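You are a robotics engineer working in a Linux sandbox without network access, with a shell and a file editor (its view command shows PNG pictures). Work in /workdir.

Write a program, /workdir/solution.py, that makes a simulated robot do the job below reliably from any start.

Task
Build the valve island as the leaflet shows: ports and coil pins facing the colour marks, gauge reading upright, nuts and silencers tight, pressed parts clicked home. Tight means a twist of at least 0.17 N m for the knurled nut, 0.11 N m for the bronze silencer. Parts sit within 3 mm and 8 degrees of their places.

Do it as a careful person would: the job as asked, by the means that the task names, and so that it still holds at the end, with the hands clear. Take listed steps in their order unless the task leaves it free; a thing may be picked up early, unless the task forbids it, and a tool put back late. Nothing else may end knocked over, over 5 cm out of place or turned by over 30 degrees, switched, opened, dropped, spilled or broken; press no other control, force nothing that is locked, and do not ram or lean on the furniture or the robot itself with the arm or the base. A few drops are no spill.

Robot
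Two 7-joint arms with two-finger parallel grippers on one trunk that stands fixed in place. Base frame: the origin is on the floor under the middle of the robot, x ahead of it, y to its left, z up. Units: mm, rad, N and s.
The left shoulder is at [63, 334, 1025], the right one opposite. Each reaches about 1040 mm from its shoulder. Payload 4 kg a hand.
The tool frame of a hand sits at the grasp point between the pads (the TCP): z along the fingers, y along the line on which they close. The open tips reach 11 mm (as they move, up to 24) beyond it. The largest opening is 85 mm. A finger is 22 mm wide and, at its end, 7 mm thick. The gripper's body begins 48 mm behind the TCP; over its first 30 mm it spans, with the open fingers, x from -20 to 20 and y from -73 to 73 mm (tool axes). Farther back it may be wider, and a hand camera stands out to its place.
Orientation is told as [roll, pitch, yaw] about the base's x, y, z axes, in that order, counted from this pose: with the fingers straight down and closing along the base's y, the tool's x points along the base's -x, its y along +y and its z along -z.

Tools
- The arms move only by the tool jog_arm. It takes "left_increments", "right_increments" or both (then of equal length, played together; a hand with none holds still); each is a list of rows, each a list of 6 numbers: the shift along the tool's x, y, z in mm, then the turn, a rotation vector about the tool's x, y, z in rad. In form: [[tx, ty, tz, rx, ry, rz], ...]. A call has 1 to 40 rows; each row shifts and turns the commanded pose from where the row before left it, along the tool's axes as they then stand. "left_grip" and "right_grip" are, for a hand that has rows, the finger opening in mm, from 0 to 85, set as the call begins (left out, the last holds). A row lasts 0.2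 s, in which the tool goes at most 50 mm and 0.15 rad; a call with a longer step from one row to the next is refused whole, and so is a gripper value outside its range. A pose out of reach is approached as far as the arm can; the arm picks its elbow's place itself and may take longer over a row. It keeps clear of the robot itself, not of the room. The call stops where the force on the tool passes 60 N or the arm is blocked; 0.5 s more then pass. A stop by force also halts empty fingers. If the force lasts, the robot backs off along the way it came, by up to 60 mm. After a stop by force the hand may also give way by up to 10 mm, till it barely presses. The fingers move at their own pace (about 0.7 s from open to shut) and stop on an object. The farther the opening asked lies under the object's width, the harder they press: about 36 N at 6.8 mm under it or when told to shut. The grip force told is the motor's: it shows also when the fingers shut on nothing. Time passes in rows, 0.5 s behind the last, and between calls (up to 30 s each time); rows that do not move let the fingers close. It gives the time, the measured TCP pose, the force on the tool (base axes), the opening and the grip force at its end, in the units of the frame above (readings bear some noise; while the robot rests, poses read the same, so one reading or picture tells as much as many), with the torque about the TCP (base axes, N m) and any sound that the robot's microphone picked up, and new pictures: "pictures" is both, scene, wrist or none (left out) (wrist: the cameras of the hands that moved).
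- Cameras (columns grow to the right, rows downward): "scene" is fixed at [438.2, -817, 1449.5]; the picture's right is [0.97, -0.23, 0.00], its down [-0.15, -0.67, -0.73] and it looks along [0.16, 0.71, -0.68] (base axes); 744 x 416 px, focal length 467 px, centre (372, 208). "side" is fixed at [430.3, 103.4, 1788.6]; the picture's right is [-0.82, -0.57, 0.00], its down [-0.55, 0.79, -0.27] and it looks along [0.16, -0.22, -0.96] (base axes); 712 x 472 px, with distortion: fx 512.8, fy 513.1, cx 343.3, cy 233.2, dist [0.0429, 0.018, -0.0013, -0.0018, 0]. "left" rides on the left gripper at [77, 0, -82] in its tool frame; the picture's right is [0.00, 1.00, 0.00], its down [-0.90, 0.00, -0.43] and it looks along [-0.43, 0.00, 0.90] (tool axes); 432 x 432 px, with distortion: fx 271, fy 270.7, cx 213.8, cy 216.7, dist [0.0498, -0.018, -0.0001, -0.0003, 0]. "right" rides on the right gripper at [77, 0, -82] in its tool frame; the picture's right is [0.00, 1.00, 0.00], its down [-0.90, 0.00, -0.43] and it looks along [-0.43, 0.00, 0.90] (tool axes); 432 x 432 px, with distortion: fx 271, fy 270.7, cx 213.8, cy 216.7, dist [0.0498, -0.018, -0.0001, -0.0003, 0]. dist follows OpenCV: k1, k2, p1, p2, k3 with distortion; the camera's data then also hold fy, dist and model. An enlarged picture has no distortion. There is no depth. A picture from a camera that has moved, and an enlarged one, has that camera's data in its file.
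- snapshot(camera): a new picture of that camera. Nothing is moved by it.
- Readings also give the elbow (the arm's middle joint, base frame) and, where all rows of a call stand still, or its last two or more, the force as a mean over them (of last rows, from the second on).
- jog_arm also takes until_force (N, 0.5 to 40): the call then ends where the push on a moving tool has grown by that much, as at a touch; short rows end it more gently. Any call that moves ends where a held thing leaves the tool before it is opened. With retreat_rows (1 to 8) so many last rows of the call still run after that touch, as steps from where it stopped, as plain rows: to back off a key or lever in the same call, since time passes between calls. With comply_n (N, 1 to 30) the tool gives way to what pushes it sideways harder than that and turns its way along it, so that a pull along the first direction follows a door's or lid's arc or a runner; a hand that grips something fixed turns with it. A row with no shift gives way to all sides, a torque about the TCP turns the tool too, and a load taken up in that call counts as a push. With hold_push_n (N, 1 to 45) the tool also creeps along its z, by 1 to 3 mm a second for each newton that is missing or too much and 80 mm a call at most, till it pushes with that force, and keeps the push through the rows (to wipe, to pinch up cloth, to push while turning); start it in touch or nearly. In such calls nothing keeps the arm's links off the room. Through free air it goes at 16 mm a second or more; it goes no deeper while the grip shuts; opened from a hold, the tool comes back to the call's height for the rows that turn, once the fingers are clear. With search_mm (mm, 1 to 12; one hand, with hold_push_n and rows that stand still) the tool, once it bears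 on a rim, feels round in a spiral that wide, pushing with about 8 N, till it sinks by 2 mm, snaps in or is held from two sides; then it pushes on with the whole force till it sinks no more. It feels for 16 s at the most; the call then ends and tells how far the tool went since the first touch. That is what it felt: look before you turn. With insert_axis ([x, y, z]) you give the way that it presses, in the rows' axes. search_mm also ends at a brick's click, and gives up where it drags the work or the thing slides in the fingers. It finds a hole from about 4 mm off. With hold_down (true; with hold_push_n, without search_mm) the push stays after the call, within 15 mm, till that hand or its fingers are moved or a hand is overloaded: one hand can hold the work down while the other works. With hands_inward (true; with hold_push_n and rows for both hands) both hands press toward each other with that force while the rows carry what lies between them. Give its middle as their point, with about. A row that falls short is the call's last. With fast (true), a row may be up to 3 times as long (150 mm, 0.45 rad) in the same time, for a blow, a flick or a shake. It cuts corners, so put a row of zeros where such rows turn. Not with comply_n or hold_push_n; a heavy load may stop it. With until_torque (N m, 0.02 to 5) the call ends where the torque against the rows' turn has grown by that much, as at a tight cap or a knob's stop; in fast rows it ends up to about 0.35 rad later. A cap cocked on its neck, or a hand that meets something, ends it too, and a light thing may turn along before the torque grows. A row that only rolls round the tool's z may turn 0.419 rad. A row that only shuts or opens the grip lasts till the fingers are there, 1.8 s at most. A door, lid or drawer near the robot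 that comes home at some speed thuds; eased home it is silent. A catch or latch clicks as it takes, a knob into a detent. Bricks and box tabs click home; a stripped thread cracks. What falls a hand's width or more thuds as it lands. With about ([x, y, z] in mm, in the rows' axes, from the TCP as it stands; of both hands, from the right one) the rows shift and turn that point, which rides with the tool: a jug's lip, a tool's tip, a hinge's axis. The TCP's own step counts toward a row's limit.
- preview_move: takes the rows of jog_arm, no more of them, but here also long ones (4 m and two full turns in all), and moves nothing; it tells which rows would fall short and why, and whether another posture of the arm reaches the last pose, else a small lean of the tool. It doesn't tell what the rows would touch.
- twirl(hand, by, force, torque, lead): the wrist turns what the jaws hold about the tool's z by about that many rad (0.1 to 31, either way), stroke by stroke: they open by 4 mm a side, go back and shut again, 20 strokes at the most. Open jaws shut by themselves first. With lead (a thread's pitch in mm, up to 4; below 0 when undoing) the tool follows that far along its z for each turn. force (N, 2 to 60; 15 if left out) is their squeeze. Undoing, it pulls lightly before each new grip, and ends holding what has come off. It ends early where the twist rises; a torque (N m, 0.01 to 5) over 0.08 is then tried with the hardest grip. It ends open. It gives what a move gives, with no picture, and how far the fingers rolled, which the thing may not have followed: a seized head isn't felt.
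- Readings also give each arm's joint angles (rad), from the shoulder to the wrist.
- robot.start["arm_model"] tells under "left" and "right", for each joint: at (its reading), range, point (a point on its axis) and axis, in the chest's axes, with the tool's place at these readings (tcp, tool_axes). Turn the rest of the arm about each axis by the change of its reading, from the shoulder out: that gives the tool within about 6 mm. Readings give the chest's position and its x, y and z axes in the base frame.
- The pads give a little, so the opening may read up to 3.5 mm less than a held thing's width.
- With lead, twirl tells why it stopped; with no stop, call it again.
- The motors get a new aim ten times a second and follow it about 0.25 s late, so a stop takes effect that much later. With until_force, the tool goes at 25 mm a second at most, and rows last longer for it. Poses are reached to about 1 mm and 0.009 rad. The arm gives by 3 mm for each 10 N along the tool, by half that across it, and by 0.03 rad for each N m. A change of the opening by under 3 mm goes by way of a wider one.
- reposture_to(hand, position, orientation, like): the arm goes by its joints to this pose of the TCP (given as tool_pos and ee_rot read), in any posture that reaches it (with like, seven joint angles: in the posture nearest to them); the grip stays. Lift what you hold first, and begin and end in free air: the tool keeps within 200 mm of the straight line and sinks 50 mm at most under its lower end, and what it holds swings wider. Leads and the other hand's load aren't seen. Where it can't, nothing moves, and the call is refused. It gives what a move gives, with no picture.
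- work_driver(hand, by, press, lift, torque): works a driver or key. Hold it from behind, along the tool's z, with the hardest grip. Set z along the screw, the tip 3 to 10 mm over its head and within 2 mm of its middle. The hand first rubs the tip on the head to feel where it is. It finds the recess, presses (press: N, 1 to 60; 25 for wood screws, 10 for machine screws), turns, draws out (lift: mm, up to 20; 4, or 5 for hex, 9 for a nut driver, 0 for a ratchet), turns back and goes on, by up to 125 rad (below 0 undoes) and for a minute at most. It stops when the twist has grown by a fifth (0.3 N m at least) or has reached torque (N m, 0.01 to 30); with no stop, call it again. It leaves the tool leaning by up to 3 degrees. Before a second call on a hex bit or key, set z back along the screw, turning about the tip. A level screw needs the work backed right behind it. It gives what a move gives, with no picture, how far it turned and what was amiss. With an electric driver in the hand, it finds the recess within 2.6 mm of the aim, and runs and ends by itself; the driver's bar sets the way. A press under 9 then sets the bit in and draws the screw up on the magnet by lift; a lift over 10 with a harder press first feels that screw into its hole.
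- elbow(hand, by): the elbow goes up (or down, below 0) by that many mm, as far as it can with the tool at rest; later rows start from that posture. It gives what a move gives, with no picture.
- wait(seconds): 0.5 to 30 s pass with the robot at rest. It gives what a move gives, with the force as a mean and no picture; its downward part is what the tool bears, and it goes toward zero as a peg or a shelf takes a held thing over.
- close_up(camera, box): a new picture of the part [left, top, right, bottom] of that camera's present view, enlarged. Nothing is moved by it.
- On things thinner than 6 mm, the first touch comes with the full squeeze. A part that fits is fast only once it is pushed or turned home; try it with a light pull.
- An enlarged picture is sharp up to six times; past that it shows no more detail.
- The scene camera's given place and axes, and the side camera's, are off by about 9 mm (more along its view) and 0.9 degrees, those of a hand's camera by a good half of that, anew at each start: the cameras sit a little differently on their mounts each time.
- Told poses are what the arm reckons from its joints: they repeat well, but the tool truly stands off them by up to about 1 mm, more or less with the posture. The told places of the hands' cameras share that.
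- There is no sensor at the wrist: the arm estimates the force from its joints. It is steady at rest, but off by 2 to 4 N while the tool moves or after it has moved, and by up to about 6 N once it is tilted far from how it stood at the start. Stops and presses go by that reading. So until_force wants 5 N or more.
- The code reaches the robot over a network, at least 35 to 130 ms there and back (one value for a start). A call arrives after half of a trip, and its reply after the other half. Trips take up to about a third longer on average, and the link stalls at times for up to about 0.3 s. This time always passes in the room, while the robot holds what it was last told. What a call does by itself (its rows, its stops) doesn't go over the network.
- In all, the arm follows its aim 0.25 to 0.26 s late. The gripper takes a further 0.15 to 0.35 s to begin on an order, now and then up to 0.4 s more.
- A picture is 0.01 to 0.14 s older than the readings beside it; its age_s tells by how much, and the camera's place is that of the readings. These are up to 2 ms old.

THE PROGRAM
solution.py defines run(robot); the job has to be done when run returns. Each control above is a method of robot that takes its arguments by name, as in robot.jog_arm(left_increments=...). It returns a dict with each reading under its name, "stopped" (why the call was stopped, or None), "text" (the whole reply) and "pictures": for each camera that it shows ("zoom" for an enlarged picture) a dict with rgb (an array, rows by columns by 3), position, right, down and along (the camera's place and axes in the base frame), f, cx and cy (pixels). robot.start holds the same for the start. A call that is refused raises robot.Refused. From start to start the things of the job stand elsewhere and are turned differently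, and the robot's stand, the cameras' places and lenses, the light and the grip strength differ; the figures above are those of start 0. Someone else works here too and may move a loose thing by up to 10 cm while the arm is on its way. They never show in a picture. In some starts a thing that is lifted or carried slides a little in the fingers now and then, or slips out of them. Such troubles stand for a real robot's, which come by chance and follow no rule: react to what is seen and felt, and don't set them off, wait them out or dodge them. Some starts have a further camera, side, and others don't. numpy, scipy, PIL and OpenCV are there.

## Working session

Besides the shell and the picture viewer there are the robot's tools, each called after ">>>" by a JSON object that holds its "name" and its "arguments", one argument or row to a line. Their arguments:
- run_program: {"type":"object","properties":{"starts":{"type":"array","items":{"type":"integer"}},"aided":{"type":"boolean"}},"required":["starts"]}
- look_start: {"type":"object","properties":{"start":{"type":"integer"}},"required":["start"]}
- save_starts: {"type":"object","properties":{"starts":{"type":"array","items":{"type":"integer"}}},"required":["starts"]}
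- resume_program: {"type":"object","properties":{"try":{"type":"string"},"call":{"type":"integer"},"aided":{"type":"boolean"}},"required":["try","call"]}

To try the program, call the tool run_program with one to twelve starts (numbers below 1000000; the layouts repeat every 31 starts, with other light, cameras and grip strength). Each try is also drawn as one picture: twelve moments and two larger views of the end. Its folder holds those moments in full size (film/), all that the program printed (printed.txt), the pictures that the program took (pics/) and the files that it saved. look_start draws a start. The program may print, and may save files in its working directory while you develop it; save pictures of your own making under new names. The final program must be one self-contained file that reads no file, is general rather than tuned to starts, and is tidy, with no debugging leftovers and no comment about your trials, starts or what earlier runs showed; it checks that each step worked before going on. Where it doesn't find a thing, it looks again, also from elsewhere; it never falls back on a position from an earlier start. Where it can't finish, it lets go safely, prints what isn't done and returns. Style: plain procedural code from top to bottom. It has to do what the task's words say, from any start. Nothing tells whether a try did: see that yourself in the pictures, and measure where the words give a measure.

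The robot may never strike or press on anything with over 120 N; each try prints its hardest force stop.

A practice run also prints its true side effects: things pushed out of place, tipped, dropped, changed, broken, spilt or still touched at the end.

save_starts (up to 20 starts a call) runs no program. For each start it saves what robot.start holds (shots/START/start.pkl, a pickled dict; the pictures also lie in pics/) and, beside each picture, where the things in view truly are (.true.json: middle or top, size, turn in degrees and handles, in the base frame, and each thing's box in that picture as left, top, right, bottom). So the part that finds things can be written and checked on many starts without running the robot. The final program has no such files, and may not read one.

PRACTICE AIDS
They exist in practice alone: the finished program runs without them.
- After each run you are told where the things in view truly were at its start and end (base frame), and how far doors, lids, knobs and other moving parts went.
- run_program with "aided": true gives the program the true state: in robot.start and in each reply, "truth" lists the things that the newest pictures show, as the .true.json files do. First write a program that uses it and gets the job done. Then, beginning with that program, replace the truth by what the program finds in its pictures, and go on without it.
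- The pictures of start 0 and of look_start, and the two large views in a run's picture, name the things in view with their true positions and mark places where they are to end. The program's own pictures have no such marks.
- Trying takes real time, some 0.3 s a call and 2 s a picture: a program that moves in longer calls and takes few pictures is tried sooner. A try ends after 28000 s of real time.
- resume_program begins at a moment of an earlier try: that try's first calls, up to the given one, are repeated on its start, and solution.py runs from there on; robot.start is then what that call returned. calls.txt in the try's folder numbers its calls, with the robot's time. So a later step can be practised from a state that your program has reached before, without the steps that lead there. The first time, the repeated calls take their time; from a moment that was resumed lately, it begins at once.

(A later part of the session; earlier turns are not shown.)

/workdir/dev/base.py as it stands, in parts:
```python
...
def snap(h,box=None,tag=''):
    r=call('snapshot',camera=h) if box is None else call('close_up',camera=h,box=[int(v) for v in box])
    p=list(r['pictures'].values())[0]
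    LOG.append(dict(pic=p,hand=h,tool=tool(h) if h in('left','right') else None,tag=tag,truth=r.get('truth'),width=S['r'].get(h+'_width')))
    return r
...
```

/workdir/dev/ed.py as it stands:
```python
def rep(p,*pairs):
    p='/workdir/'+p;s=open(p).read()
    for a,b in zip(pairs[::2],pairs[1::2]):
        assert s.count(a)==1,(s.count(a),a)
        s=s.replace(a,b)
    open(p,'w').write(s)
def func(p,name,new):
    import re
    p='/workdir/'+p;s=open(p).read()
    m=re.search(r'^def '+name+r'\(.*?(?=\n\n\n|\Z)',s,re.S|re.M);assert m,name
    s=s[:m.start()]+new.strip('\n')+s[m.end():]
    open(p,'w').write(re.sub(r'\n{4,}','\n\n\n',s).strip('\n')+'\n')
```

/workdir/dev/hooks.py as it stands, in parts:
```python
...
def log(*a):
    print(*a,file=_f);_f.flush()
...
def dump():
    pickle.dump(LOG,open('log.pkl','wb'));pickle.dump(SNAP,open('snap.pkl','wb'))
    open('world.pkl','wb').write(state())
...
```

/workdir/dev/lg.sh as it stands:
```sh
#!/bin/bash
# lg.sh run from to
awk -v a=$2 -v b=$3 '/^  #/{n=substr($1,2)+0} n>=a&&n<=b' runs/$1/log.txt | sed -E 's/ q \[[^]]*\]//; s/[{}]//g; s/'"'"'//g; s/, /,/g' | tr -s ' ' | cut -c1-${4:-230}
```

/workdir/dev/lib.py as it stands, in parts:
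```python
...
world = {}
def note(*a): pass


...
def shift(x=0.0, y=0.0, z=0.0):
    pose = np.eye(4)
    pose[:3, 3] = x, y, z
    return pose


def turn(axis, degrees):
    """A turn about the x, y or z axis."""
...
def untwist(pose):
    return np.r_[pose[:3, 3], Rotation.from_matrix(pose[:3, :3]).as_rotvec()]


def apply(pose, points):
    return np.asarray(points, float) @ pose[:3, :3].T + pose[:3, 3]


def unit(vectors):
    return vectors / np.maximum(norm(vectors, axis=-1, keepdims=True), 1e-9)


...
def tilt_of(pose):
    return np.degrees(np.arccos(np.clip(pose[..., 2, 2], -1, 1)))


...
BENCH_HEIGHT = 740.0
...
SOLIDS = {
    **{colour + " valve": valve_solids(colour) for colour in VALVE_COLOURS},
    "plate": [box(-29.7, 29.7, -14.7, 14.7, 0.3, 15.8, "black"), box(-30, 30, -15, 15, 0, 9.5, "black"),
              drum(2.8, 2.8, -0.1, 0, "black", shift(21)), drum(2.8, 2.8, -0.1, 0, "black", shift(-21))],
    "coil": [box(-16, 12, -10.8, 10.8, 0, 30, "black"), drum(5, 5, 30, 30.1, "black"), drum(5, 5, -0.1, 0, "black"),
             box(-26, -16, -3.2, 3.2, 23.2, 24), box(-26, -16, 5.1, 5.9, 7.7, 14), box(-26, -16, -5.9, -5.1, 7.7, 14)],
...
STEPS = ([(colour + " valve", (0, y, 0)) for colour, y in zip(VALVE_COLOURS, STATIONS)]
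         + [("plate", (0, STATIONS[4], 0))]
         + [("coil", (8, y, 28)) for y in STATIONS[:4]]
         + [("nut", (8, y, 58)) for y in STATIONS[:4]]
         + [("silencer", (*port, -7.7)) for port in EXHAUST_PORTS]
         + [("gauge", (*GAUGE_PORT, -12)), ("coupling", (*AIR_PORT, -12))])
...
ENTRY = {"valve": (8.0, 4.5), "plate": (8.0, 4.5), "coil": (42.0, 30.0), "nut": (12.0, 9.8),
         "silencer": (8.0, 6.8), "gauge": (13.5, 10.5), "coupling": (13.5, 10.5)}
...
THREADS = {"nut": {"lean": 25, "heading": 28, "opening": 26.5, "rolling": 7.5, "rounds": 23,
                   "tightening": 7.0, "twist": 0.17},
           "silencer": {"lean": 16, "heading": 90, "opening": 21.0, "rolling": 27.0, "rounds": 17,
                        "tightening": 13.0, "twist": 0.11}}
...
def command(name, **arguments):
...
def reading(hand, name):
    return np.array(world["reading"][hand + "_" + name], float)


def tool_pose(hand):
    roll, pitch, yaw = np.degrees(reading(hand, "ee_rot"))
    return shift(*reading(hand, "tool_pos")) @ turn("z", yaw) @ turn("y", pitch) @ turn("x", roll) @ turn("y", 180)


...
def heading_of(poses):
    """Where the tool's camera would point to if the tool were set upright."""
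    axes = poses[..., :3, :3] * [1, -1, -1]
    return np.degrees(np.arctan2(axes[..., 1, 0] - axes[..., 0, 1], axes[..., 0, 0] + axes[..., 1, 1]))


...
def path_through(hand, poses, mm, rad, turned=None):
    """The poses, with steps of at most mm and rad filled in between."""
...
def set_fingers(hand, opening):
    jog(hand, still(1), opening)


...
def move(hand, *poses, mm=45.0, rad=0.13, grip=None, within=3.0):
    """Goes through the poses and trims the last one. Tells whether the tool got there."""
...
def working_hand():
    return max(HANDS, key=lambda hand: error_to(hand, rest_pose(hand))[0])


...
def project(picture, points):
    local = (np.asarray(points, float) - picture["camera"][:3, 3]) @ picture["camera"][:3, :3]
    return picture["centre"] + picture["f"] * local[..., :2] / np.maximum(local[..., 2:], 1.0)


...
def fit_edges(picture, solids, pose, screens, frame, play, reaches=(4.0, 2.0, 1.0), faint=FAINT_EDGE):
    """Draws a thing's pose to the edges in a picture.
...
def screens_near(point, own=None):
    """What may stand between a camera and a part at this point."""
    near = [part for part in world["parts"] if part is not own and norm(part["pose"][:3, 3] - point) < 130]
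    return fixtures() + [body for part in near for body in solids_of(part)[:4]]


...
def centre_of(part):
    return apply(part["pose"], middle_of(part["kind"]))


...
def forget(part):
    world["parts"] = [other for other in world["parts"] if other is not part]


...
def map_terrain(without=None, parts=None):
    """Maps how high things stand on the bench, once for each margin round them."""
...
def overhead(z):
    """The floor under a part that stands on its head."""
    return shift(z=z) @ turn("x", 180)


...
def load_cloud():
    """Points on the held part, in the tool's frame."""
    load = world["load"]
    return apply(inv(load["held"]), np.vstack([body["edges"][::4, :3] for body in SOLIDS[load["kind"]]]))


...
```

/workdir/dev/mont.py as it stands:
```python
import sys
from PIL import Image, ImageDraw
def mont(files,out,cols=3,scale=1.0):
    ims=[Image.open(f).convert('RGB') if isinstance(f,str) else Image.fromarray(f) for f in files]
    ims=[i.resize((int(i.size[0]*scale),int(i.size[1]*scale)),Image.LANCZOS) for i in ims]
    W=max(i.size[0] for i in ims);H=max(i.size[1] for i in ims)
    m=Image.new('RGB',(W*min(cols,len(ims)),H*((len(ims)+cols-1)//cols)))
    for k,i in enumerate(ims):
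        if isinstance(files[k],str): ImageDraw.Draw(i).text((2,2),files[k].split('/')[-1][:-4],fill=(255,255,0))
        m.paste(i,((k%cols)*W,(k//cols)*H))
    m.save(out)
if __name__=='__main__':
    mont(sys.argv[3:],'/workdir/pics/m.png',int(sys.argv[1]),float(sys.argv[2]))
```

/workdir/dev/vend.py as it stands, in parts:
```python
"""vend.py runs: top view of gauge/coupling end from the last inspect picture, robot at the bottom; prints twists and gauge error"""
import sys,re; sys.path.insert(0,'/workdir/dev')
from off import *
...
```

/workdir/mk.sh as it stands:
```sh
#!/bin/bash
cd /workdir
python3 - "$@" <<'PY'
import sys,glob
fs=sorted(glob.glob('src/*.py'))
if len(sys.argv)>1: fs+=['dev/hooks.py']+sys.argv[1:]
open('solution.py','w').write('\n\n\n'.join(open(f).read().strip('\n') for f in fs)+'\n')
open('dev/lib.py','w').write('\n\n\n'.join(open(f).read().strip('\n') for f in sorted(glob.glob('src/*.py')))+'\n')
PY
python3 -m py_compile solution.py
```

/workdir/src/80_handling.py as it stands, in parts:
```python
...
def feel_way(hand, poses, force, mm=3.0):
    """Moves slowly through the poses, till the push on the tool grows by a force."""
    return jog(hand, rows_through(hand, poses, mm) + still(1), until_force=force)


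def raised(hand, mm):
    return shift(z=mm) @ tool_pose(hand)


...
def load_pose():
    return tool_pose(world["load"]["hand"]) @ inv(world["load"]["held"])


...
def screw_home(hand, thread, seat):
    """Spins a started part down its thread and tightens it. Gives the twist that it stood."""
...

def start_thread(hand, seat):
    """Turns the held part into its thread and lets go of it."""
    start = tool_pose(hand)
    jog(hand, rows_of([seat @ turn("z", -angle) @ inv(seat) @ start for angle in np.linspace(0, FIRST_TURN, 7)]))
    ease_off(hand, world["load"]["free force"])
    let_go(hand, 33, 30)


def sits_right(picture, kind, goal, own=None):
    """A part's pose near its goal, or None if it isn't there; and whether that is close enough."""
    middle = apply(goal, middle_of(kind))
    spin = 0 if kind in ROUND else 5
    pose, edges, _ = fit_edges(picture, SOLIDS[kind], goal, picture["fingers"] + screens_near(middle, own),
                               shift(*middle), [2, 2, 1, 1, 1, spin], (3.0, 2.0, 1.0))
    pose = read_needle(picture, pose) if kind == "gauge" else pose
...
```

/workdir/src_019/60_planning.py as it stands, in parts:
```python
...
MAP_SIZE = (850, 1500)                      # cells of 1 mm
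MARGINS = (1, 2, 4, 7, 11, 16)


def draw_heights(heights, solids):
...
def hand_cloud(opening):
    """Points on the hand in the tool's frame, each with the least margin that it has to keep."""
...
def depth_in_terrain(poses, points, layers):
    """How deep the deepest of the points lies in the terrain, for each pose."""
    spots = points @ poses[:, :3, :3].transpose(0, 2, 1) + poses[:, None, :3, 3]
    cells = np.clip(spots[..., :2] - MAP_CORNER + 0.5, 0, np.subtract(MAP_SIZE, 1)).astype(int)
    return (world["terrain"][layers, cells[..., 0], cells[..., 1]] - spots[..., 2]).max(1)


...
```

View /workdir/pics/m.png

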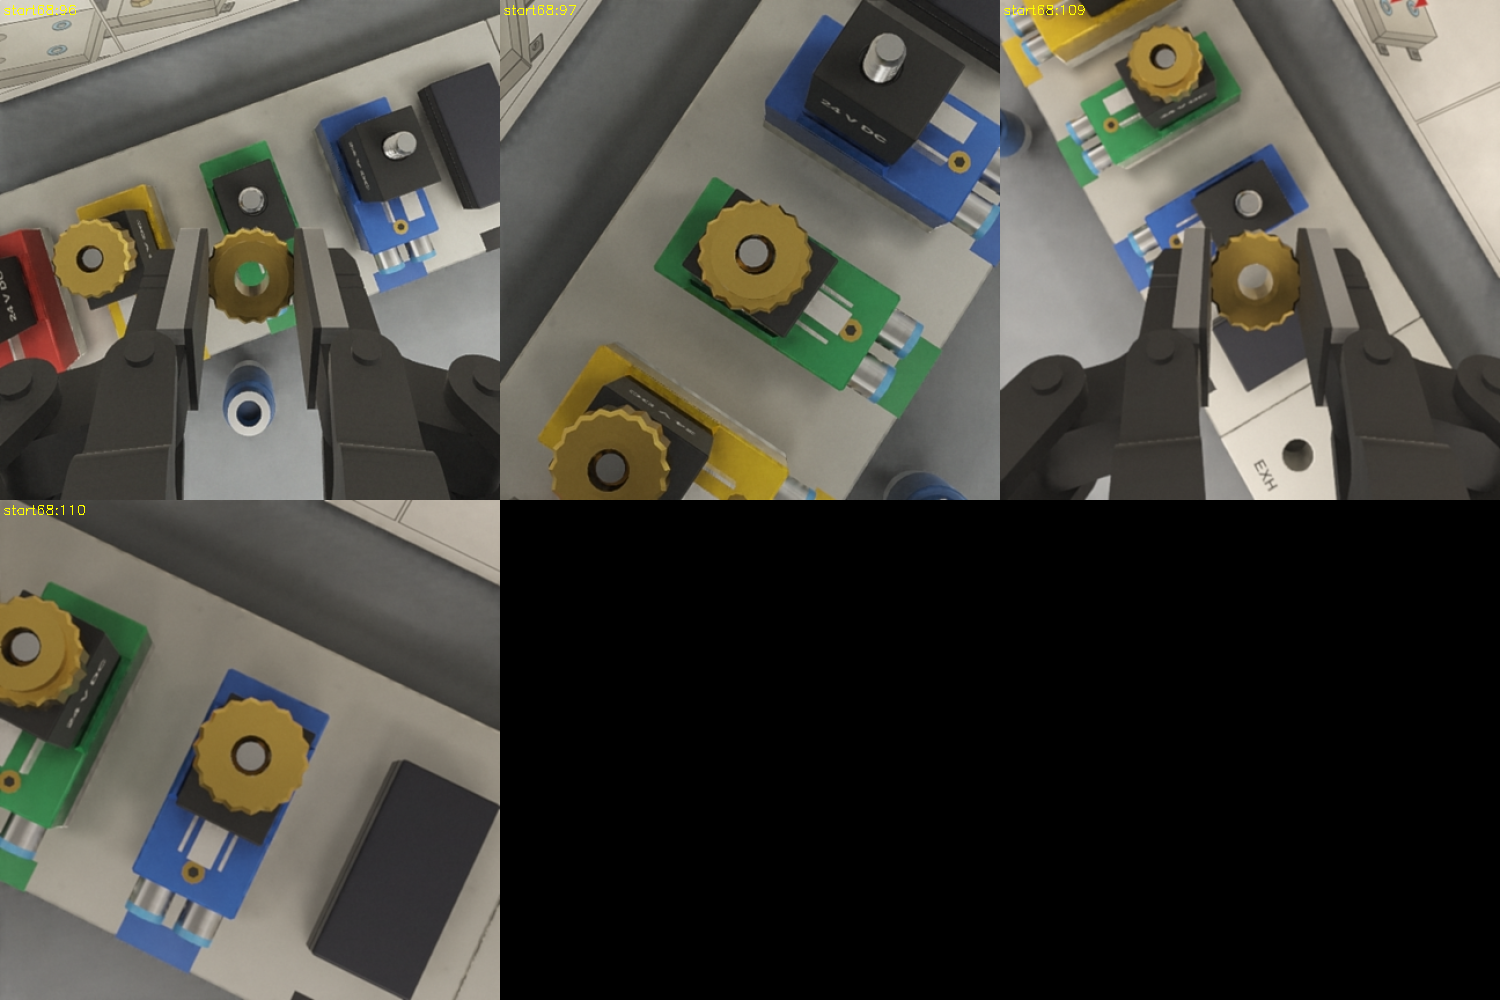

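```bash
cd /workdir && cat > /tmp/touch.py <<'E'
import re,glob,numpy as np
for kind in ('nut','silencer'):
    R=[]
    for f in sorted(glob.glob('runs/01[6-9]*/log.txt')+glob.glob('runs/021*/log.txt')):
        k=None;m=None
        for l in open(f):
            if l.startswith('>> in hand'): k=l.split()[3]
            if l.startswith('>> manifold'): m=np.array(re.search(r'\[(.*)\]',l).group(1).split(),float)
            if l.startswith('>> touch') and k==kind:
                v=np.array(re.search(r'\[(.*)\]',l).group(1).split(),float);R.append((*v[:3],*(v[:2]+m[:2]),f.split('/')[1]))
    A=np.array([r[:5] for r in R]);print(kind,len(A));print(np.sort(A[:,2]).round(1)[[0,1,2,3,5,10,len(A)//2,-20,-10,-5,-3,-2,-1]])
    e=np.hypot(A[:,0],A[:,1])
    for i in np.argsort(-e)[:14]: print('  ',A[i].round(2),R[i][5])
    print('  low',[ (A[i].round(2).tolist(),R[i][5]) for i in np.argsort(A[:,2])[:4]])
E
python3 /tmp/touch.py
```

```text
nut 123
[ 0.4  6.8  6.9  6.9  6.9  7.   7.6  8.1  8.5  9.5 11.4 11.6 13.2]
   [ 1.48  1.02 13.16  1.32  0.74] 019_start23
   [ 1.14  0.13  7.09  1.47 -0.34] 016_start40
   [-0.26 -1.1   8.72  0.51 -0.51] 021_start63
   [0.95 0.11 7.67 1.16 0.31] 019_start24
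   [0.84 0.44 7.72 0.36 0.47] 016_start38
   [-0.05 -0.87  8.25  0.21 -0.73] 021_start63
   [0.4  0.76 7.89 0.16 0.56] 016_start37
   [ 0.81 -0.23  6.95  0.57  0.01] 021_start71
   [0.34 0.77 7.62 0.2  0.5 ] 016_start38
   [ 0.79  0.28  6.88  0.58 -0.19] 016_start31
   [ 0.6  -0.53  6.99  0.86 -0.81] 016_start40
   [-0.54  0.59  7.07 -0.31  0.46] 016_start40
   [-0.1   0.74  7.46 -0.47  0.45] 021_start71
   [ 0.15 -0.71  0.39 -0.11 -1.06] 021_start68
  low [([0.15, -0.71, 0.39, -0.11, -1.06], '021_start68'), ([0.23, 0.05, 6.76, 0.69, -0.29], '021_start70'), ([0.18, 0.27, 6.87, -0.1, -0.27], '016_start43'), ([0.79, 0.28, 6.88, 0.58, -0.19], '016_start31')]
silencer 61
[4.5 4.6 4.6 4.7 4.7 4.9 5.4 5.6 6.1 7.4 7.9 8.  8.1]
   [0.56 1.17 8.05 0.45 0.59] 019_start17
   [0.59 1.   7.77 0.36 0.78] 019_start17
   [0.41 0.77 6.07 0.05 0.76] 019_start19
   [ 0.07 -0.82  7.9  -0.02 -0.2 ] 019_start19
   [-0.81  0.04  5.44 -1.16 -0.66] 021_start74
   [ 0.12 -0.8   4.95  0.3  -0.25] 019_start20
   [0.12 0.78 7.08 0.21 0.55] 019_start17
   [-0.34 -0.68  8.13 -1.15 -1.46] 021_start73
   [ 0.12 -0.6   4.72  0.35 -0.46] 019_start23
   [-0.01  0.54  5.95  0.23  0.41] 021_start75
   [-0.03 -0.53  7.16 -0.46 -1.  ] 021_start73
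   [-0.35 -0.38  5.1  -0.41 -0.14] 021_start71
   [0.37 0.31 5.51 0.43 0.15] 021_start63
   [-0.13  0.46  5.36 -0.54 -0.04] 021_start73
  low [([-0.08, 0.33, 4.54, -0.12, 0.5], '016_start37'), ([-0.28, -0.25, 4.61, -0.07, -0.29], '019_start18'), ([0.12, -0.15, 4.63, -0.01, -0.1], '019_start20'), ([-0.0, 0.18, 4.69, -0.14, 0.48], '021_start71')]
```

```bash
cd /workdir && cp -r src src_021 && cat > /tmp/e1.py <<'E'
import sys;sys.path.insert(0,'/workdir/dev')
from ed import *
rep('src/80_handling.py','''def start_thread(hand, seat):
    """Turns the held part into its thread and lets go of it."""
''','''def start_thread(hand, seat):
    """Turns the held part into its thread and lets go of it.

    A part that has slid past the thread's start without catching is lifted and set on anew.
    """
    load = world["load"]
    for x, y in ((0, 0), (0, 0), (0.8, 0), (-0.8, 0), (0, 0.8), (0, -0.8)):
        if load_pose()[2, 3] > seat[2, 3] + 3:
            break
        move(hand, shift(x, y, ENTRY[load["kind"]][1]) @ seat @ load["held"], mm=3, within=0.7)
        note("lifted", untwist(inv(seat) @ load_pose()))
        feel_way(hand, [raised(hand, -12)], 6, 1.5)
        note("anew", untwist(inv(seat) @ load_pose()))
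''')
E
python3 /tmp/e1.py
cat > dev/mkpic.py <<'E'
"""mkpic.py run pic extra.py: build a solution whose world is the one logged with a picture; extra.py defines go()"""
import sys,pickle,base64,zlib,subprocess
run,pic=sys.argv[1],int(sys.argv[2])
lens=pickle.load(open(f'/workdir/runs/{run}/snap.pkl','rb'))[0][2]
q=pickle.load(open(f'/workdir/runs/{run}/log.pkl','rb'))[pic]
blob=base64.b64encode(zlib.compress(pickle.dumps((q['state'],lens)))).decode()
open('/workdir/dev/res.py','w').write(f'''import base64,zlib
_st,_lens=pickle.loads(zlib.decompress(base64.b64decode("{blob}")))
def run(robot):
    world.update(pickle.loads(_st));world.update(lens=_lens,robot=robot,reading=robot.start);map_terrain()
    try: go()
    finally: dump()
''')
subprocess.run(['/workdir/mk.sh','dev/res.py']+sys.argv[3:]);print('picture at call',q['call'])
E
cat > dev/x20.py <<'E'
def go():
    hand='left';place=(8,0,58);goal=shift(-0.26,-0.35,-0.1)@world['manifold'][hand]@shift(*place)
    load=world['load'];p=load_pose();p[:3,3]=apply(goal,[0.15,-0.71,0.39]);load['held']=inv(p)@tool_pose(hand);load['free force']=-0.5
    start_thread(hand,goal)
    print(screw_home(hand,THREADS['nut'],goal))
E
python3 dev/mkpic.py 021_start68 96 dev/x20.py
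```

```text
picture at call 439
```

>>> {"name": "resume_program", "arguments": {
  "try": "021_start68",
  "call": 443
}}

```text
start 68: the program ran to its end; ended at 1011 s after 179 calls; force stops 0; side effects: none; picture: runs/022_start68/film.png
truly, at the start (base frame, mm): solenoid coil middle [626.0, -12.0, 755.0], turned -111.0 degrees; solenoid coil middle [509.0, 71.0, 755.0], turned 153.0 degrees; solenoid coil middle [544.0, -131.0, 755.0], turned -137.0 degrees; solenoid coil middle [645.0, -156.0, 755.0], turned 64.0 degrees; red valve middle [774.0, 243.0, 775.0], turned 145.0 degrees; knurled nut middle [574.0, 114.0, 747.0], turned -105.0 degrees; yellow valve middle [573.0, 414.0, 775.0], turned -170.0 degrees; knurled nut middle [577.0, -238.0, 747.0], turned 28.0 degrees; green valve middle [835.0, 400.0, 775.0], turned 69.0 degrees; knurled nut middle [786.0, -190.0, 747.0], turned -167.0 degrees; blue valve middle [627.0, 314.0, 775.0], turned 20.0 degrees; knurled nut middle [539.0, -288.0, 747.0], turned 157.0 degrees; blanking plate middle [555.0, -360.0, 748.0], turned -108.0 degrees; bronze silencer middle [628.0, -257.0, 762.0], turned -113.0 degrees; bronze silencer middle [644.0, -331.0, 762.0], turned 0.0 degrees; air coupling middle [643.0, 55.0, 766.0], turned 165.0 degrees
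truly, at the end (base frame, mm): solenoid coil middle [720.0, 132.0, 819.0], turned -90.0 degrees; solenoid coil middle [719.0, 78.0, 819.0], turned -90.0 degrees; solenoid coil middle [719.0, 24.0, 819.0], turned -92.0 degrees; solenoid coil middle [719.0, -30.0, 819.0], turned -90.0 degrees; red valve middle [714.0, 132.0, 811.0], turned -91.0 degrees; knurled nut middle [726.0, 132.0, 842.0], turned -70.0 degrees; yellow valve middle [714.0, 78.0, 811.0], turned -90.0 degrees; knurled nut middle [725.0, 24.0, 842.0], turned -151.0 degrees; green valve middle [714.0, 24.0, 811.0], turned -90.0 degrees; knurled nut middle [726.0, 78.0, 842.0], turned -47.0 degrees; blue valve middle [714.0, -30.0, 811.0], turned -90.0 degrees; knurled nut middle [472.0, -336.0, 747.0], turned 167.0 degrees; blanking plate middle [718.0, -84.0, 784.0], turned -90.0 degrees; bronze silencer middle [628.0, -257.0, 762.0], turned -113.0 degrees; bronze silencer middle [644.0, -331.0, 762.0], turned 0.0 degrees; air coupling middle [643.0, 55.0, 766.0], turned 165.0 degrees
0
```

```bash
cd /workdir && dev/lg.sh 022_start68 1 30 200
```

```text
 #1 go/start_thread/move left: 5 t 750.8 [718.6,26.7,869.2] -20/30 F [1.0,1.8,0.1] M -0.14 w 23.2 39.9 el 1249 
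 #2 go/start_thread/move left: 2 t 751.8 [718.4,26.8,872.6] -20/30 F [1.1,1.6,-0.3] M -0.17 w 23.2 39.6 el 1252 
 #3 go/start_thread/move left: 2 t 752.8 [719.1,26.0,872.5] -20/30 F [0.6,1.8,-0.7] M -0.14 w 23.2 39.8 el 1249 
>> lifted [-0.17 -0.37 9.59 0. 0. -0.01]
 #4 go/start_thread/feel_way left: 9,until_force: 6 t 755.2 [719.4,25.8,863.1] -20/30 F [-0.2,3.2,1.9] M -0.16 w 23.2 39.3 el 1246 
>> anew [ 0.18 -0.59 0.2 0. 0. -0.01]
 #5 go/start_thread/move left: 5 t 756.9 [719.5,26.1,870.7] -20/30 F [0.9,3.0,-0.9] M -0.2 w 23.2 39.8 el 1250 
 #6 go/start_thread/move left: 2 t 757.9 [718.8,27.0,872.4] -20/30 F [1.1,1.7,-0.5] M -0.16 w 23.2 39.5 el 1253 
 #7 go/start_thread/move left: 2 t 758.9 [719.3,26.0,872.1] -20/30 F [0.7,1.8,-1.1] M -0.15 w 23.2 40.0 el 1252 
 #8 go/start_thread/move left: 2 t 759.9 [719.5,26.1,872.9] -20/30 F [1.4,1.8,-1.6] M -0.16 w 23.2 40.1 el 1250 
>> lifted [ 0.22 -0.3 9.99 0. 0. -0.01]
 #9 go/start_thread/feel_way left: 9,until_force: 6 t 762.3 [719.5,25.7,863.3] -20/30 F [1.0,1.3,1.6] M 0.02 w 23.2 39.5 el 1247 
>> anew [ 0.26 -0.75 0.41 -0. 0. -0.01]
 #10 go/start_thread/move left: 5 t 764.0 [719.6,26.8,870.8] -20/30 F [-0.7,0.7,-2.3] M -0.07 w 23.2 40.2 el 1251 
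 #11 go/start_thread/move left: 2 t 765.0 [719.7,26.8,871.8] -20/30 F [-1.5,0.3,-2.6] M -0.07 w 23.2 40.2 el 1252 
 #12 go/start_thread/move left: 2 t 766.0 [719.8,26.4,872.3] -20/30 F [-0.9,0.4,-1.8] M -0.06 w 23.2 40.1 el 1252 
>> lifted [0.64 0.09 9.41 0. 0. 0. ]
 #13 go/start_thread/feel_way left: 9,until_force: 6 t 768.4 [719.8,26.3,866.8] -20/30 F [-0.5,1.5,-0.1] M -0.11 w 23.2 39.4 el 1248 STOP ["stopped in row 9 (left hand): the force on the tool changed 
>> anew [ 0.77 0. 3.94 0. -0. 0. ]
 #14 _run_code/go/start_thread left: 6 t 770.2 [723.1,29.8,866.4] -60/30 F [-2.3,1.1,-0.1] M -0.02 w 23.2 39.5 el 1164 
 #15 start_thread/let_go/set_fingers left: 1,left_grip: 33.0 t 771.4 [723.1,29.7,866.4] -60/30 F [1.1,1.4,-0.9] M -0.07 w 33.2 0.1 el 1165 
 #16 start_thread/let_go/move left: 2 t 772.4 [723.0,29.6,896.3] -60/30 F [1.5,1.4,-0.4] M -0.17 w 33.2 0.0 el 1181 
 #17 screw_home/can_reach/in_reach preview_move [every row is in reach]
 #18 screw_home/travel/move left: 9,left_grip: 33.0 t 775.1 [719.7,25.9,898.6] -20/25 F [0.9,1.0,-1.4] M 0.07 w 33.2 0.1 el 1247 
 #19 go/screw_home/move left: 3 t 776.3 [719.1,26.3,862.1] -20/25 F [1.1,1.7,0.1] M -0.12 w 33.2 0.1 el 1230 
 #20 screw_home/roll_down/move left: 2 t 777.3 [719.2,26.2,863.5] -20/25 F [1.3,0.5,-0.5] M -0.05 w 33.2 0.1 el 1233 
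 #21 go/screw_home/roll_down left: 36,left_grip: 26.5 t 785.5 [719.9,25.9,862.5] -20/25 F [0.8,1.1,-0.8] M -0.03 w 26.0 0.0 el 1234 
 #22 go/screw_home/roll_down left: 36,left_grip: 26.5 t 793.3 [719.6,25.8,862.5] -20/25 F [0.3,1.7,-0.2] M -0.11 w 26.0 0.1 el 1232 
 #23 go/screw_home/roll_down left: 32,left_grip: 26.5 t 800.4 [719.7,26.3,862.4] -20/25 F [0.4,0.9,-0.2] M 0.11 w 26.0 0.0 el 1232 
 #24 screw_home/roll_down/set_fingers left: 1,left_grip: 33.0 t 801.5 [719.6,25.9,863.3] -20/25 F [-0.1,0.6,-1.3] M 0.12 w 33.2 0.0 el 1232 
 #25 screw_home/tighten_once/move left: 8 t 803.8 [720.6,21.6,861.7] 16/25 F [0.8,1.9,-0.8] M -0.07 w 33.2 0.0 el 1226 
 #26 screw_home/tighten_once/set_fingers left: 1,left_grip: 0.0 t 805.2 [720.7,21.7,862.2] 16/25 F [1.1,1.7,-0.1] M -0.07 w 23.2 39.7 el 1227 
 #27 go/screw_home/tighten_once left: 2 t 806.2 [720.2,21.9,862.1] 10/25 F [0.6,1.6,-0.7] M 0.05 w 23.2 39.7 el 1232 
 #28 go/screw_home/tighten_once left: 2 t 807.2 [720.0,22.7,862.2] 4/25 F [0.5,1.6,0.0] M 0.12 w 23.2 39.4 el 1237 
 #29 go/screw_home/tighten_once left: 2 t 808.2 [719.9,23.3,862.1] -2/25 F [1.3,3.0,0.5] M 0.03 w 23.2 39.5 el 1240 
 #30 go/screw_home/tighten_once left: 2 t 809.2 [719.9,23.8,862.1] -8/25 F [1.7,2.2,-1.1] M -0.02 w 23.2 39.8 el 1240 
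```

```bash
cd /workdir && cat dev/off.py dev/pv.py; cat > /tmp/crop.py <<'E'
import sys;sys.path.insert(0,'/workdir/dev')
from off import *
import pickle
L=load('021_start68')
tiles=[]
for i,pt in ((94,(626,-219,750)),(95,(626,-219,750)),(96,None),(89,(556,-1,750)),(90,(556,-1,750)),(91,None)):
    p=L[i]
    if pt is None: pt=apply(p['tool'],[0,0,18])
    u,v=project(p,pt).astype(int);z=apply(inv(p['camera']),pt)[2];h=int(22*p['f']/z)
    tiles.append(cv2.resize(p['rgb'][max(v-h,0):v+h,max(u-h,0):u+h],(480,480),interpolation=cv2.INTER_CUBIC))
cv2.imwrite('pics/m.png',np.vstack([np.hstack(tiles[:3]),np.hstack(tiles[3:])])[...,::-1])
E
python3 /tmp/crop.py
```

```text
import sys,pickle,glob,json,time;sys.path.insert(0,'/workdir/dev')
from lib import *
import lib
from mont import mont
np.set_printoptions(suppress=True,precision=2,linewidth=200)
def load(run):
    run=glob.glob(f'/workdir/runs/{run}')[0]
    L=pickle.load(open(run+'/log.pkl','rb'))
    for l in L: l['rgb']=cv2.imdecode(l['rgb'],1);l['tones']=tones(l['rgb']);l.setdefault('zoom',l['f']/271);l.setdefault('fingers',None);l['fingers']=l['fingers'] or placed(finger_solids(l['opening']),l['tool'])
    world.clear();world.update(pickle.load(open(run+'/world.pkl','rb')))
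    return L
def truth(s):
    th={}
    for f in glob.glob(f'/workdir/shots/{s}/pics/*.true.json'):
        for t in json.load(open(f))['things']: th[(t['name'],tuple(t['centre']))]=t
    return list(th.values())
def tri(*o):
    A=np.zeros((3,3));b=np.zeros(3)
    for p,u,v in o:
        C=p['camera'];d=unit(C[:3,:3]@np.r_[(np.array([u,v])-p['centre'])/p['f'],1]);M=np.eye(3)-np.outer(d,d);A+=M;b+=M@C[:3,3]
    return np.linalg.solve(A,b)

def draw(p,items,scale=1,im=None):
    im=cv2.resize(p['rgb'],None,fx=scale,fy=scale,interpolation=cv2.INTER_CUBIC)
    for sol,P in items:
        for u,v in (project(p,outline(p,sol,P,[])[0])+.5)*scale-.5: cv2.circle(im,(int(round(u*8)),int(round(v*8))),3,(255,0,255),-1,cv2.LINE_AA,3)
    return im
NAMES={'solenoid coil':'coil','knurled nut':'nut','blanking plate':'plate','bronze silencer':'silencer','air coupling':'coupling'}
def tpose(t):
    k=NAMES.get(t['name'],t['name'])
    return k,shift(t['centre'][0],t['centre'][1],t['foot_top_z'][0])@turn('z',t['yaw']+90)@shift(4 if 'valve' in k else 7 if k=='coil' else 0)
"""pv.py size run:i,j,k ... : montage of logged pictures"""
import sys;sys.path.insert(0,'/workdir/dev')
from off import *
n=int(sys.argv[1]);ims=[]
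for a in sys.argv[2:]:
    run,ix=a.split(':');L=pickle.load(open(f'/workdir/runs/{run}/log.pkl','rb'))
    for i in ix.split(','):
        im=cv2.resize(cv2.imdecode(L[int(i)]['rgb'],1),(n,n),interpolation=cv2.INTER_AREA)
        cv2.putText(im,run[4:]+':'+i,(3,14),0,.45,(255,255,0));ims.append(im)
mont(ims,'/workdir/pics/m.png',min(len(ims),1500//n))
```

View /workdir/pics/m.png

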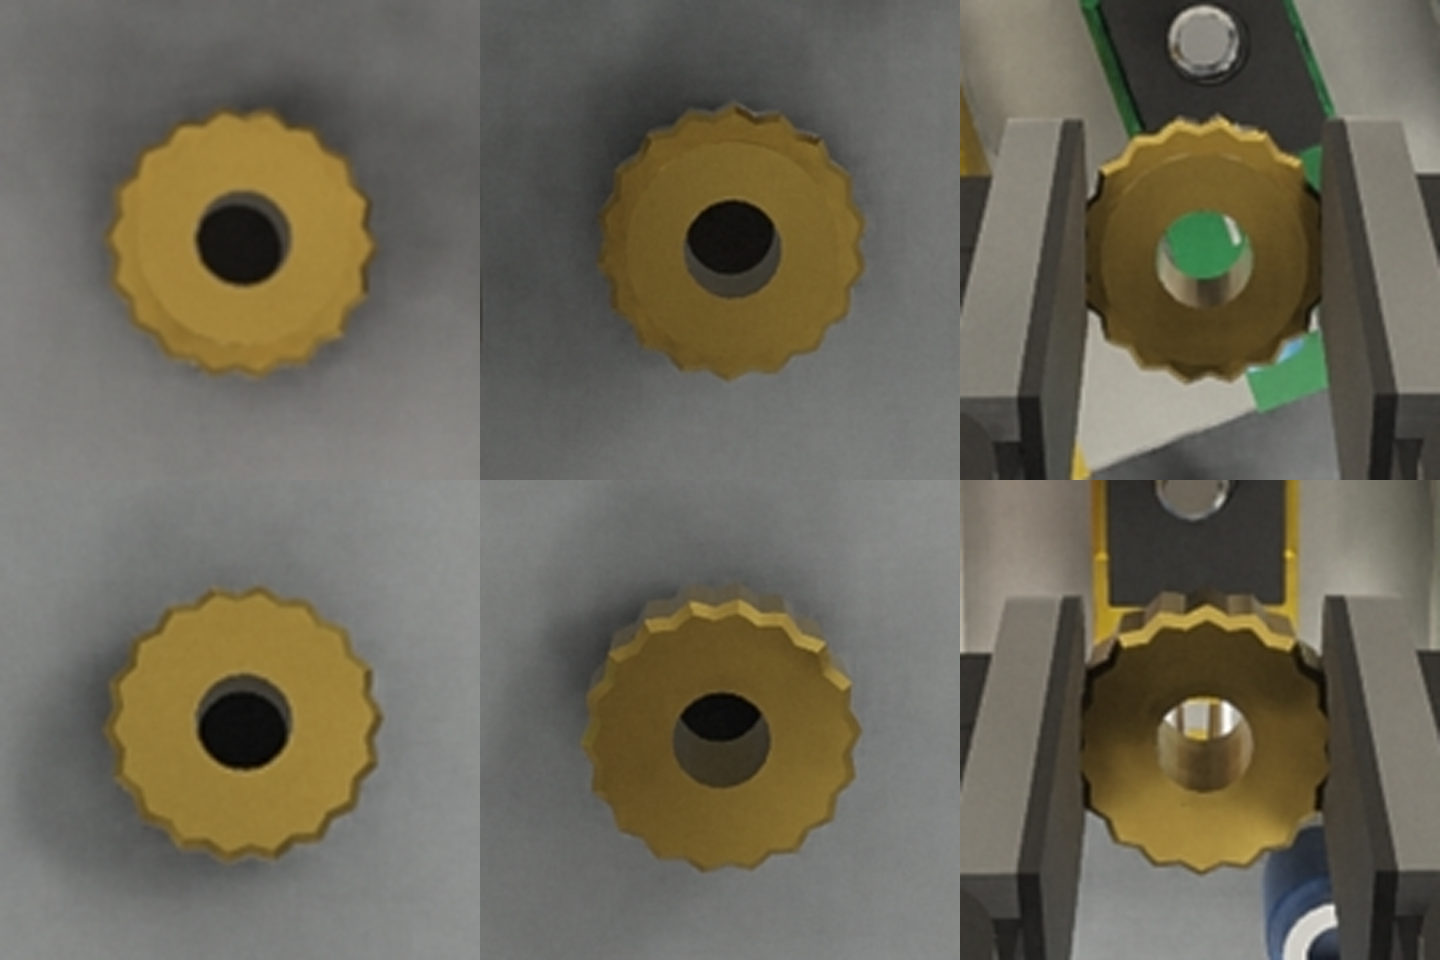

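```bash
cd /workdir && cp src_021/80_handling.py src/80_handling.py && ./mk.sh dev/none.py && cat > /tmp/crop.py <<'E'
import sys;sys.path.insert(0,'/workdir/dev')
from off import *
import pickle,re
rows=[]
for run in ('019_start17','019_start22','019_start25','021_start67'):
    L=load(run);T=open(f'runs/{run}/log.txt').read().split('\n');tiles=[]
    for i,l in enumerate(T):
        if l.startswith('>> confirm coil'):
            p=L[int(re.search(r'pic(\d+)',T[i-1]).group(1))]
            leg=[x for x in T[:i] if x.startswith('>> LEG')][-1];pt=np.array(re.search(r'\[(.*)\]',leg).group(1).split(),float)+[0,0,15]
            u,v=project(p,pt);z=apply(inv(p['camera']),pt)[2];h=int(34*p['f']/z)
            tiles.append(cv2.resize(cv2.getRectSubPix(p['rgb'],(2*h,2*h),(float(u),float(v))),(220,220),interpolation=cv2.INTER_AREA))
    rows.append(np.hstack((tiles+[tiles[0]*0]*7)[:7]))
cv2.imwrite('pics/m.png',np.vstack(rows)[...,::-1])
E
python3 /tmp/crop.py
```

```text
(no output)
```

View /workdir/pics/m.png

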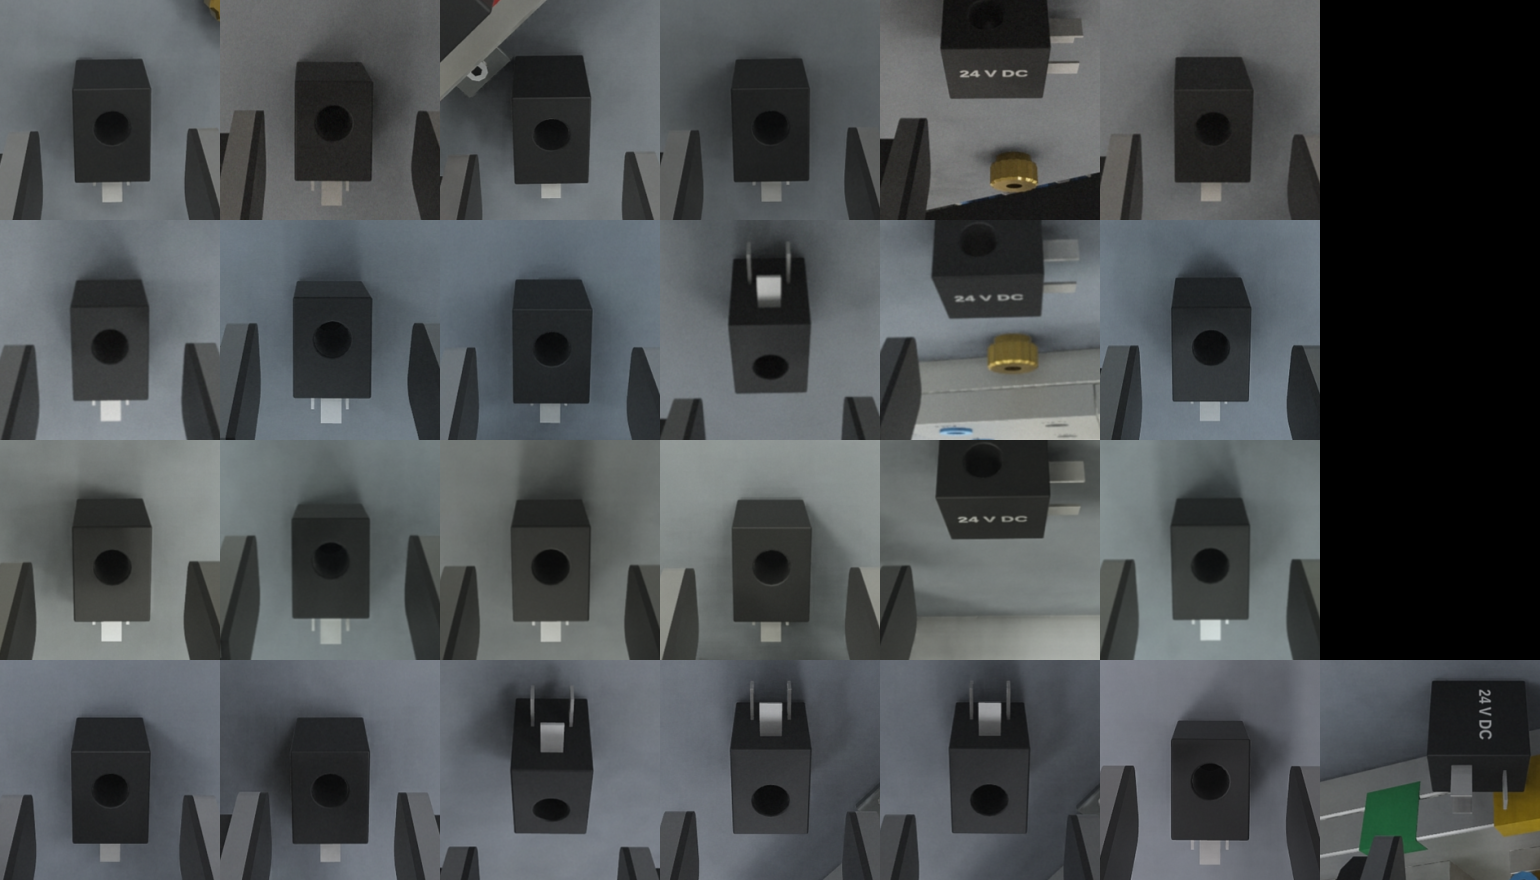

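```bash
cd /workdir && cat > dev/tflip.py <<'E'
import sys;sys.path.insert(0,'/workdir/dev')
from off import *
import re
from multiprocessing import Pool
H={'coil':30,'nut':15,'plate':16}
def one(run):
    L=load(run);out=[]
    for i,p in enumerate(L):
        if p['tag']!='pick_up': continue
        world.update(pickle.loads(p['state']))
        tip=apply(p['tool'],[0,0,45]);part=min(world['parts'],key=lambda q:norm(centre_of(q)[:2]-apply(p['tool'],[0,0,20])[:2]))
        k=part['kind']
        if k not in H: continue
        r=[]
        for q in (L[i-1],p):
            m=centre_of(part);sc=q['fingers']+screens_near(m,part)
            e=[fit_edges(q,SOLIDS[k],P,sc,shift(*m),[5,5,0,0,0,8*(k!='nut')])[1] for P in (part['pose'],part['pose']@overhead(H[k]))]
            r+=[e[0],e[0]-e[1],np.degrees(np.arccos(unit(q['camera'][:3,3]-m)[2]))]
        out.append((k,run[4:],i,tilt_of(part['pose']),r))
    return out
if __name__=='__main__':
    runs=[f.split('/')[-1] for f in sorted(glob.glob('/workdir/runs/019*')+glob.glob('/workdir/runs/021*'))]
    R=sum(Pool(8).map(one,runs),[])
    for k in H:
        A=np.array([r[4] for r in R if r[0]==k]);print(k,len(A));print(np.percentile(A,[0,5,25,50,75,100],axis=0))
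        for r in sorted((r for r in R if r[0]==k),key=lambda r:r[4][1]+r[4][4])[:5]: print('  ',r[1:3],round(r[3]),np.array(r[4]))
E
time python3 dev/tflip.py
```

```text
coil 109
[[ 0.62 -0.01  2.02  0.02  0.    3.04]
 [ 0.64  0.02  2.86  0.66  0.04  7.23]
 [ 0.67  0.04  4.27  0.72  0.07 14.43]
 [ 0.7   0.05  4.84  0.75  0.08 17.32]
 [ 0.73  0.07  5.8   0.78  0.1  22.44]
 [ 0.79  0.22 17.61  0.87  0.18 63.74]]
   ('start74', 75) 0 [ 0.67  0.02  5.51  0.69  0.04 14.26]
   ('start69', 58) 0 [ 0.69  0.03  5.19  0.7   0.03 14.38]
   ('start73', 52) 0 [ 0.71  0.02  6.04  0.69  0.06 19.48]
   ('start18', 61) 0 [ 0.65 -0.01  3.08  0.77  0.09 17.32]
   ('start20', 58) 0 [ 0.71  0.03  6.37  0.72  0.06 12.7 ]
nut 90
[[ 0.6   0.15  2.72  0.01 -0.    1.47]
 [ 0.67  0.25  3.47  0.69  0.24  3.24]
 [ 0.73  0.28  4.03  0.73  0.28  7.21]
 [ 0.76  0.29  4.54  0.75  0.3  12.85]
 [ 0.78  0.31  5.13  0.78  0.32 15.3 ]
 [ 0.82  0.35  7.92  0.86  0.36 37.04]]
   ('start76', 93) 0 [ 0.67  0.28  4.3   0.02 -0.    6.87]
   ('start68', 81) 0 [ 0.74  0.29  4.1   0.01 -0.    8.53]
   ('start68', 95) 0 [0.6  0.15 4.05 0.71 0.18 6.83]
   ('start63', 77) 0 [0.66 0.19 4.53 0.74 0.27 7.2 ]
   ('start19', 91) 0 [ 0.72  0.25  6.18  0.71  0.22 12.95]
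plate 23
[[ 0.73  0.17  2.93  0.09  0.03  1.25]
 [ 0.74  0.2   3.09  0.67  0.19  6.47]
 [ 0.8   0.26  3.67  0.76  0.24 12.63]
 [ 0.82  0.32  4.55  0.83  0.28 13.23]
 [ 0.87  0.33  5.37  0.85  0.33 14.49]
 [ 0.91  0.45  6.99  0.94  0.47 21.67]]
   ('start21', 43) 0 [ 0.87  0.32  3.4   0.09  0.03 13.5 ]
   ('start22', 47) 0 [ 0.8   0.19  5.35  0.82  0.22 13.49]
   ('start71', 43) 0 [ 0.73  0.17  4.88  0.83  0.24 13.06]
   ('start67', 43) 0 [ 0.77  0.23  3.16  0.78  0.24 14.43]
   ('start73', 47) 0 [ 0.82  0.24  4.15  0.74  0.23 16.24]
real	1m1.706s
user	1m53.784s
sys	0m6.136s
```

```bash
cd /workdir && cat > /tmp/e2.py <<'E'
import sys;sys.path.insert(0,'/workdir/dev')
from ed import *
func('src/60_planning.py','route','''
def low_way(path, heights, load):
    """The path raised no more than to the heights that it needs, so that what slips has no long fall."""
    under = path[:, 2, 3] - (path[:, 2, :3] @ load.T + path[:, 2, 3:]).min(1)
    heights = np.maximum(heights, BENCH_HEIGHT + CARRYING_HEIGHT + under)
    heights[[0, -1]] = np.maximum(heights[[0, -1]], path[[0, -1], 2, 3])
    steps = np.arange(len(path))
    heights = np.max(heights - 10 * np.maximum(abs(steps - steps[:, None]) - 2, 0), 1)
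    heights = np.minimum(np.maximum.accumulate(heights), np.maximum.accumulate(heights[::-1])[::-1])
    return [shift(z=heights[step] - path[step, 2, 3]) @ path[step] for step in (*steps[:-1:2], -1)]


def route(hand, start, end, opening, load=None):
    """Poses that lead the hand, and the points of its load, from start to end over all that is between."""
    points = hand_cloud(round(opening))[0]
    points = points if load is None else np.vstack([points, load])
    front = world["bench"][0, 3] - 40
    options = []
    for stops in ([start, end], [start, *(shift(min(front - pose[0, 3], 0)) @ pose for pose in (start, end)), end]):
        path = np.array(path_through(hand, stops, 10.0, 0.06))
        ends = np.minimum(*(norm(path[:, :2, 3] - pose[:2, 3], axis=1)
                            + 60 * norm(path[:, :3, :3] - pose[:3, :3], axis=(1, 2)) for pose in (start, end)))
        layers = np.clip(ends // 8, 0, 4).astype(int)[:, None]
        heights = path[:, 2, 3] + depth_in_terrain(path, points, layers) + 15
        if load is None:
            way = [shift(z=max(heights.max() - pose[2, 3], 0)) @ pose for pose in stops]
        else:
            way = low_way(path, heights, load)
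        options.append((max(heights.max(), min(start[2, 3], end[2, 3])) + 40 * len(stops), way + [end]))
    return min(options, key=lambda option: option[0])[1]
''')
rep('src/60_planning.py','MARGINS = (1, 2, 4, 7, 11, 16)\n','MARGINS = (1, 2, 4, 7, 11, 16)\nCARRYING_HEIGHT = 45.0                      # clears small parts even if they have been moved\n')
E
python3 /tmp/e2.py
cat > dev/x21.py <<'E'
def go():
    hand=working_hand();T=tool_pose(hand);part=min(world['parts'],key=lambda q:norm(centre_of(q)-apply(T,[0,0,15])));forget(part);k=part['kind']
    w=float(reading(hand,'width'));P=part['pose']@turn('z',(heading_of(T)+20)*(k=='nut'))
    load=world['load']={'hand':hand,'kind':k,'grasp':{'width':w},'held':inv(P)@T}
    place=[p for kk,p in STEPS if kk==k and not any(q['fitted'] and q['place']==p for q in world['parts'])][0]
    hover=shift(-20,0,ENTRY[k.split()[-1]][0]+18)@world['manifold'][hand]@shift(*place)@load['held'];map_terrain()
    if SQ: set_fingers(hand,w-SQ)
    if not LOW:
        global low_way
        low_way=lambda path,h,l:[shift(z=max(h.max()-p[2,3],0))@p for p in path[[0,-1]]]
    move(hand,*route(hand,T,hover,w,load_cloud()),mm=MM)
    print(open('log.txt').read()[-700:])
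    command('wait',seconds=3)
E
echo 'SQ,LOW,MM=2.5,False,45' > dev/par.py; python3 dev/mkpic.py 021_start70 68 dev/x21.py dev/par.py
```

```text
picture at call 232
```

>>> {"name": "resume_program", "arguments": {
  "try": "021_start70",
  "call": 234
}}

```text
start 70: the program ran to its end; ended at 426 s after 3 calls; force stops 0; side effects: none; picture: runs/023_start70/film.png
truly, at the start (base frame, mm): solenoid coil middle [510.0, 254.0, 755.0], turned 151.0 degrees; solenoid coil middle [656.0, 341.0, 755.0], turned -95.0 degrees; solenoid coil middle [599.0, -70.0, 755.0], turned -129.0 degrees; solenoid coil middle [578.0, -128.0, 755.0], turned -14.0 degrees; red valve middle [617.0, -9.0, 775.0], turned 108.0 degrees; knurled nut middle [572.0, -349.0, 747.0], turned 91.0 degrees; yellow valve middle [657.0, 229.0, 775.0], turned -1.0 degrees; knurled nut middle [505.0, -329.0, 747.0], turned 119.0 degrees; green valve middle [787.0, 180.0, 775.0], turned 163.0 degrees; knurled nut middle [672.0, -562.0, 747.0], turned 163.0 degrees; blue valve middle [557.0, 69.0, 775.0], turned 36.0 degrees; knurled nut middle [625.0, -149.0, 747.0], turned 87.0 degrees; blanking plate middle [792.0, -559.0, 748.0], turned -148.0 degrees; bronze silencer middle [847.0, -473.0, 762.0], turned 153.0 degrees; bronze silencer middle [740.0, -299.0, 751.0], turned 14.0 degrees; air coupling middle [608.0, -200.0, 751.0], turned -100.0 degrees
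truly, at the end (base frame, mm): solenoid coil middle [720.0, -80.0, 819.0], turned -89.0 degrees; solenoid coil middle [720.0, 28.0, 819.0], turned -89.0 degrees; solenoid coil middle [720.0, 82.0, 819.0], turned -89.0 degrees; solenoid coil middle [720.0, -26.0, 819.0], turned -90.0 degrees; red valve middle [714.0, 82.0, 811.0], turned -90.0 degrees; knurled nut middle [572.0, -349.0, 747.0], turned 91.0 degrees; yellow valve middle [714.0, 28.0, 811.0], turned -90.0 degrees; knurled nut middle [505.0, -329.0, 747.0], turned 119.0 degrees; green valve middle [714.0, -26.0, 811.0], turned -89.0 degrees; knurled nut middle [672.0, -562.0, 747.0], turned 163.0 degrees; blue valve middle [714.0, -80.0, 811.0], turned -90.0 degrees; knurled nut middle [490.0, -25.0, 747.0], turned 44.0 degrees; blanking plate middle [718.0, -134.0, 784.0], turned -90.0 degrees; bronze silencer middle [847.0, -473.0, 762.0], turned 153.0 degrees; bronze silencer middle [740.0, -299.0, 751.0], turned 14.0 degrees; air coupling middle [608.0, -200.0, 751.0], turned -100.0 degrees
  #1 _run_code/go/set_fingers {'left': 1, 'left_grip': 21.9} t 420.2 [621.2, -143.4, 769.3] -60/30 F [1.3, 0.2, 0.5] M -0.06 w 24.4 8.5 q [ 0.1  1.4 -1.2  1.3  1.4  0.8 -0.4] el 1117  
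  #2 _run_code/go/move {'left': 13} t 422.5 [658.9, -30.7, 888.9] -40/28 F [2.1, 2.3, 1.7] M -0.37 w 21.2 0.3 q [-0.   1.1 -1.2  1.3  1.3  1.  -0.6] el 1215 STOP ['stopped in row 9 (left hand): the held thing left the tool; the commanded pose is now the measured one']
```

```bash
cd /workdir && sed -i 's/\[-700:\]/[-330:-60]/' dev/x21.py && echo 'SQ,LOW,MM=2.5,True,25' > dev/par.py; python3 dev/mkpic.py 021_start70 68 dev/x21.py dev/par.py
```

```text
picture at call 232
```

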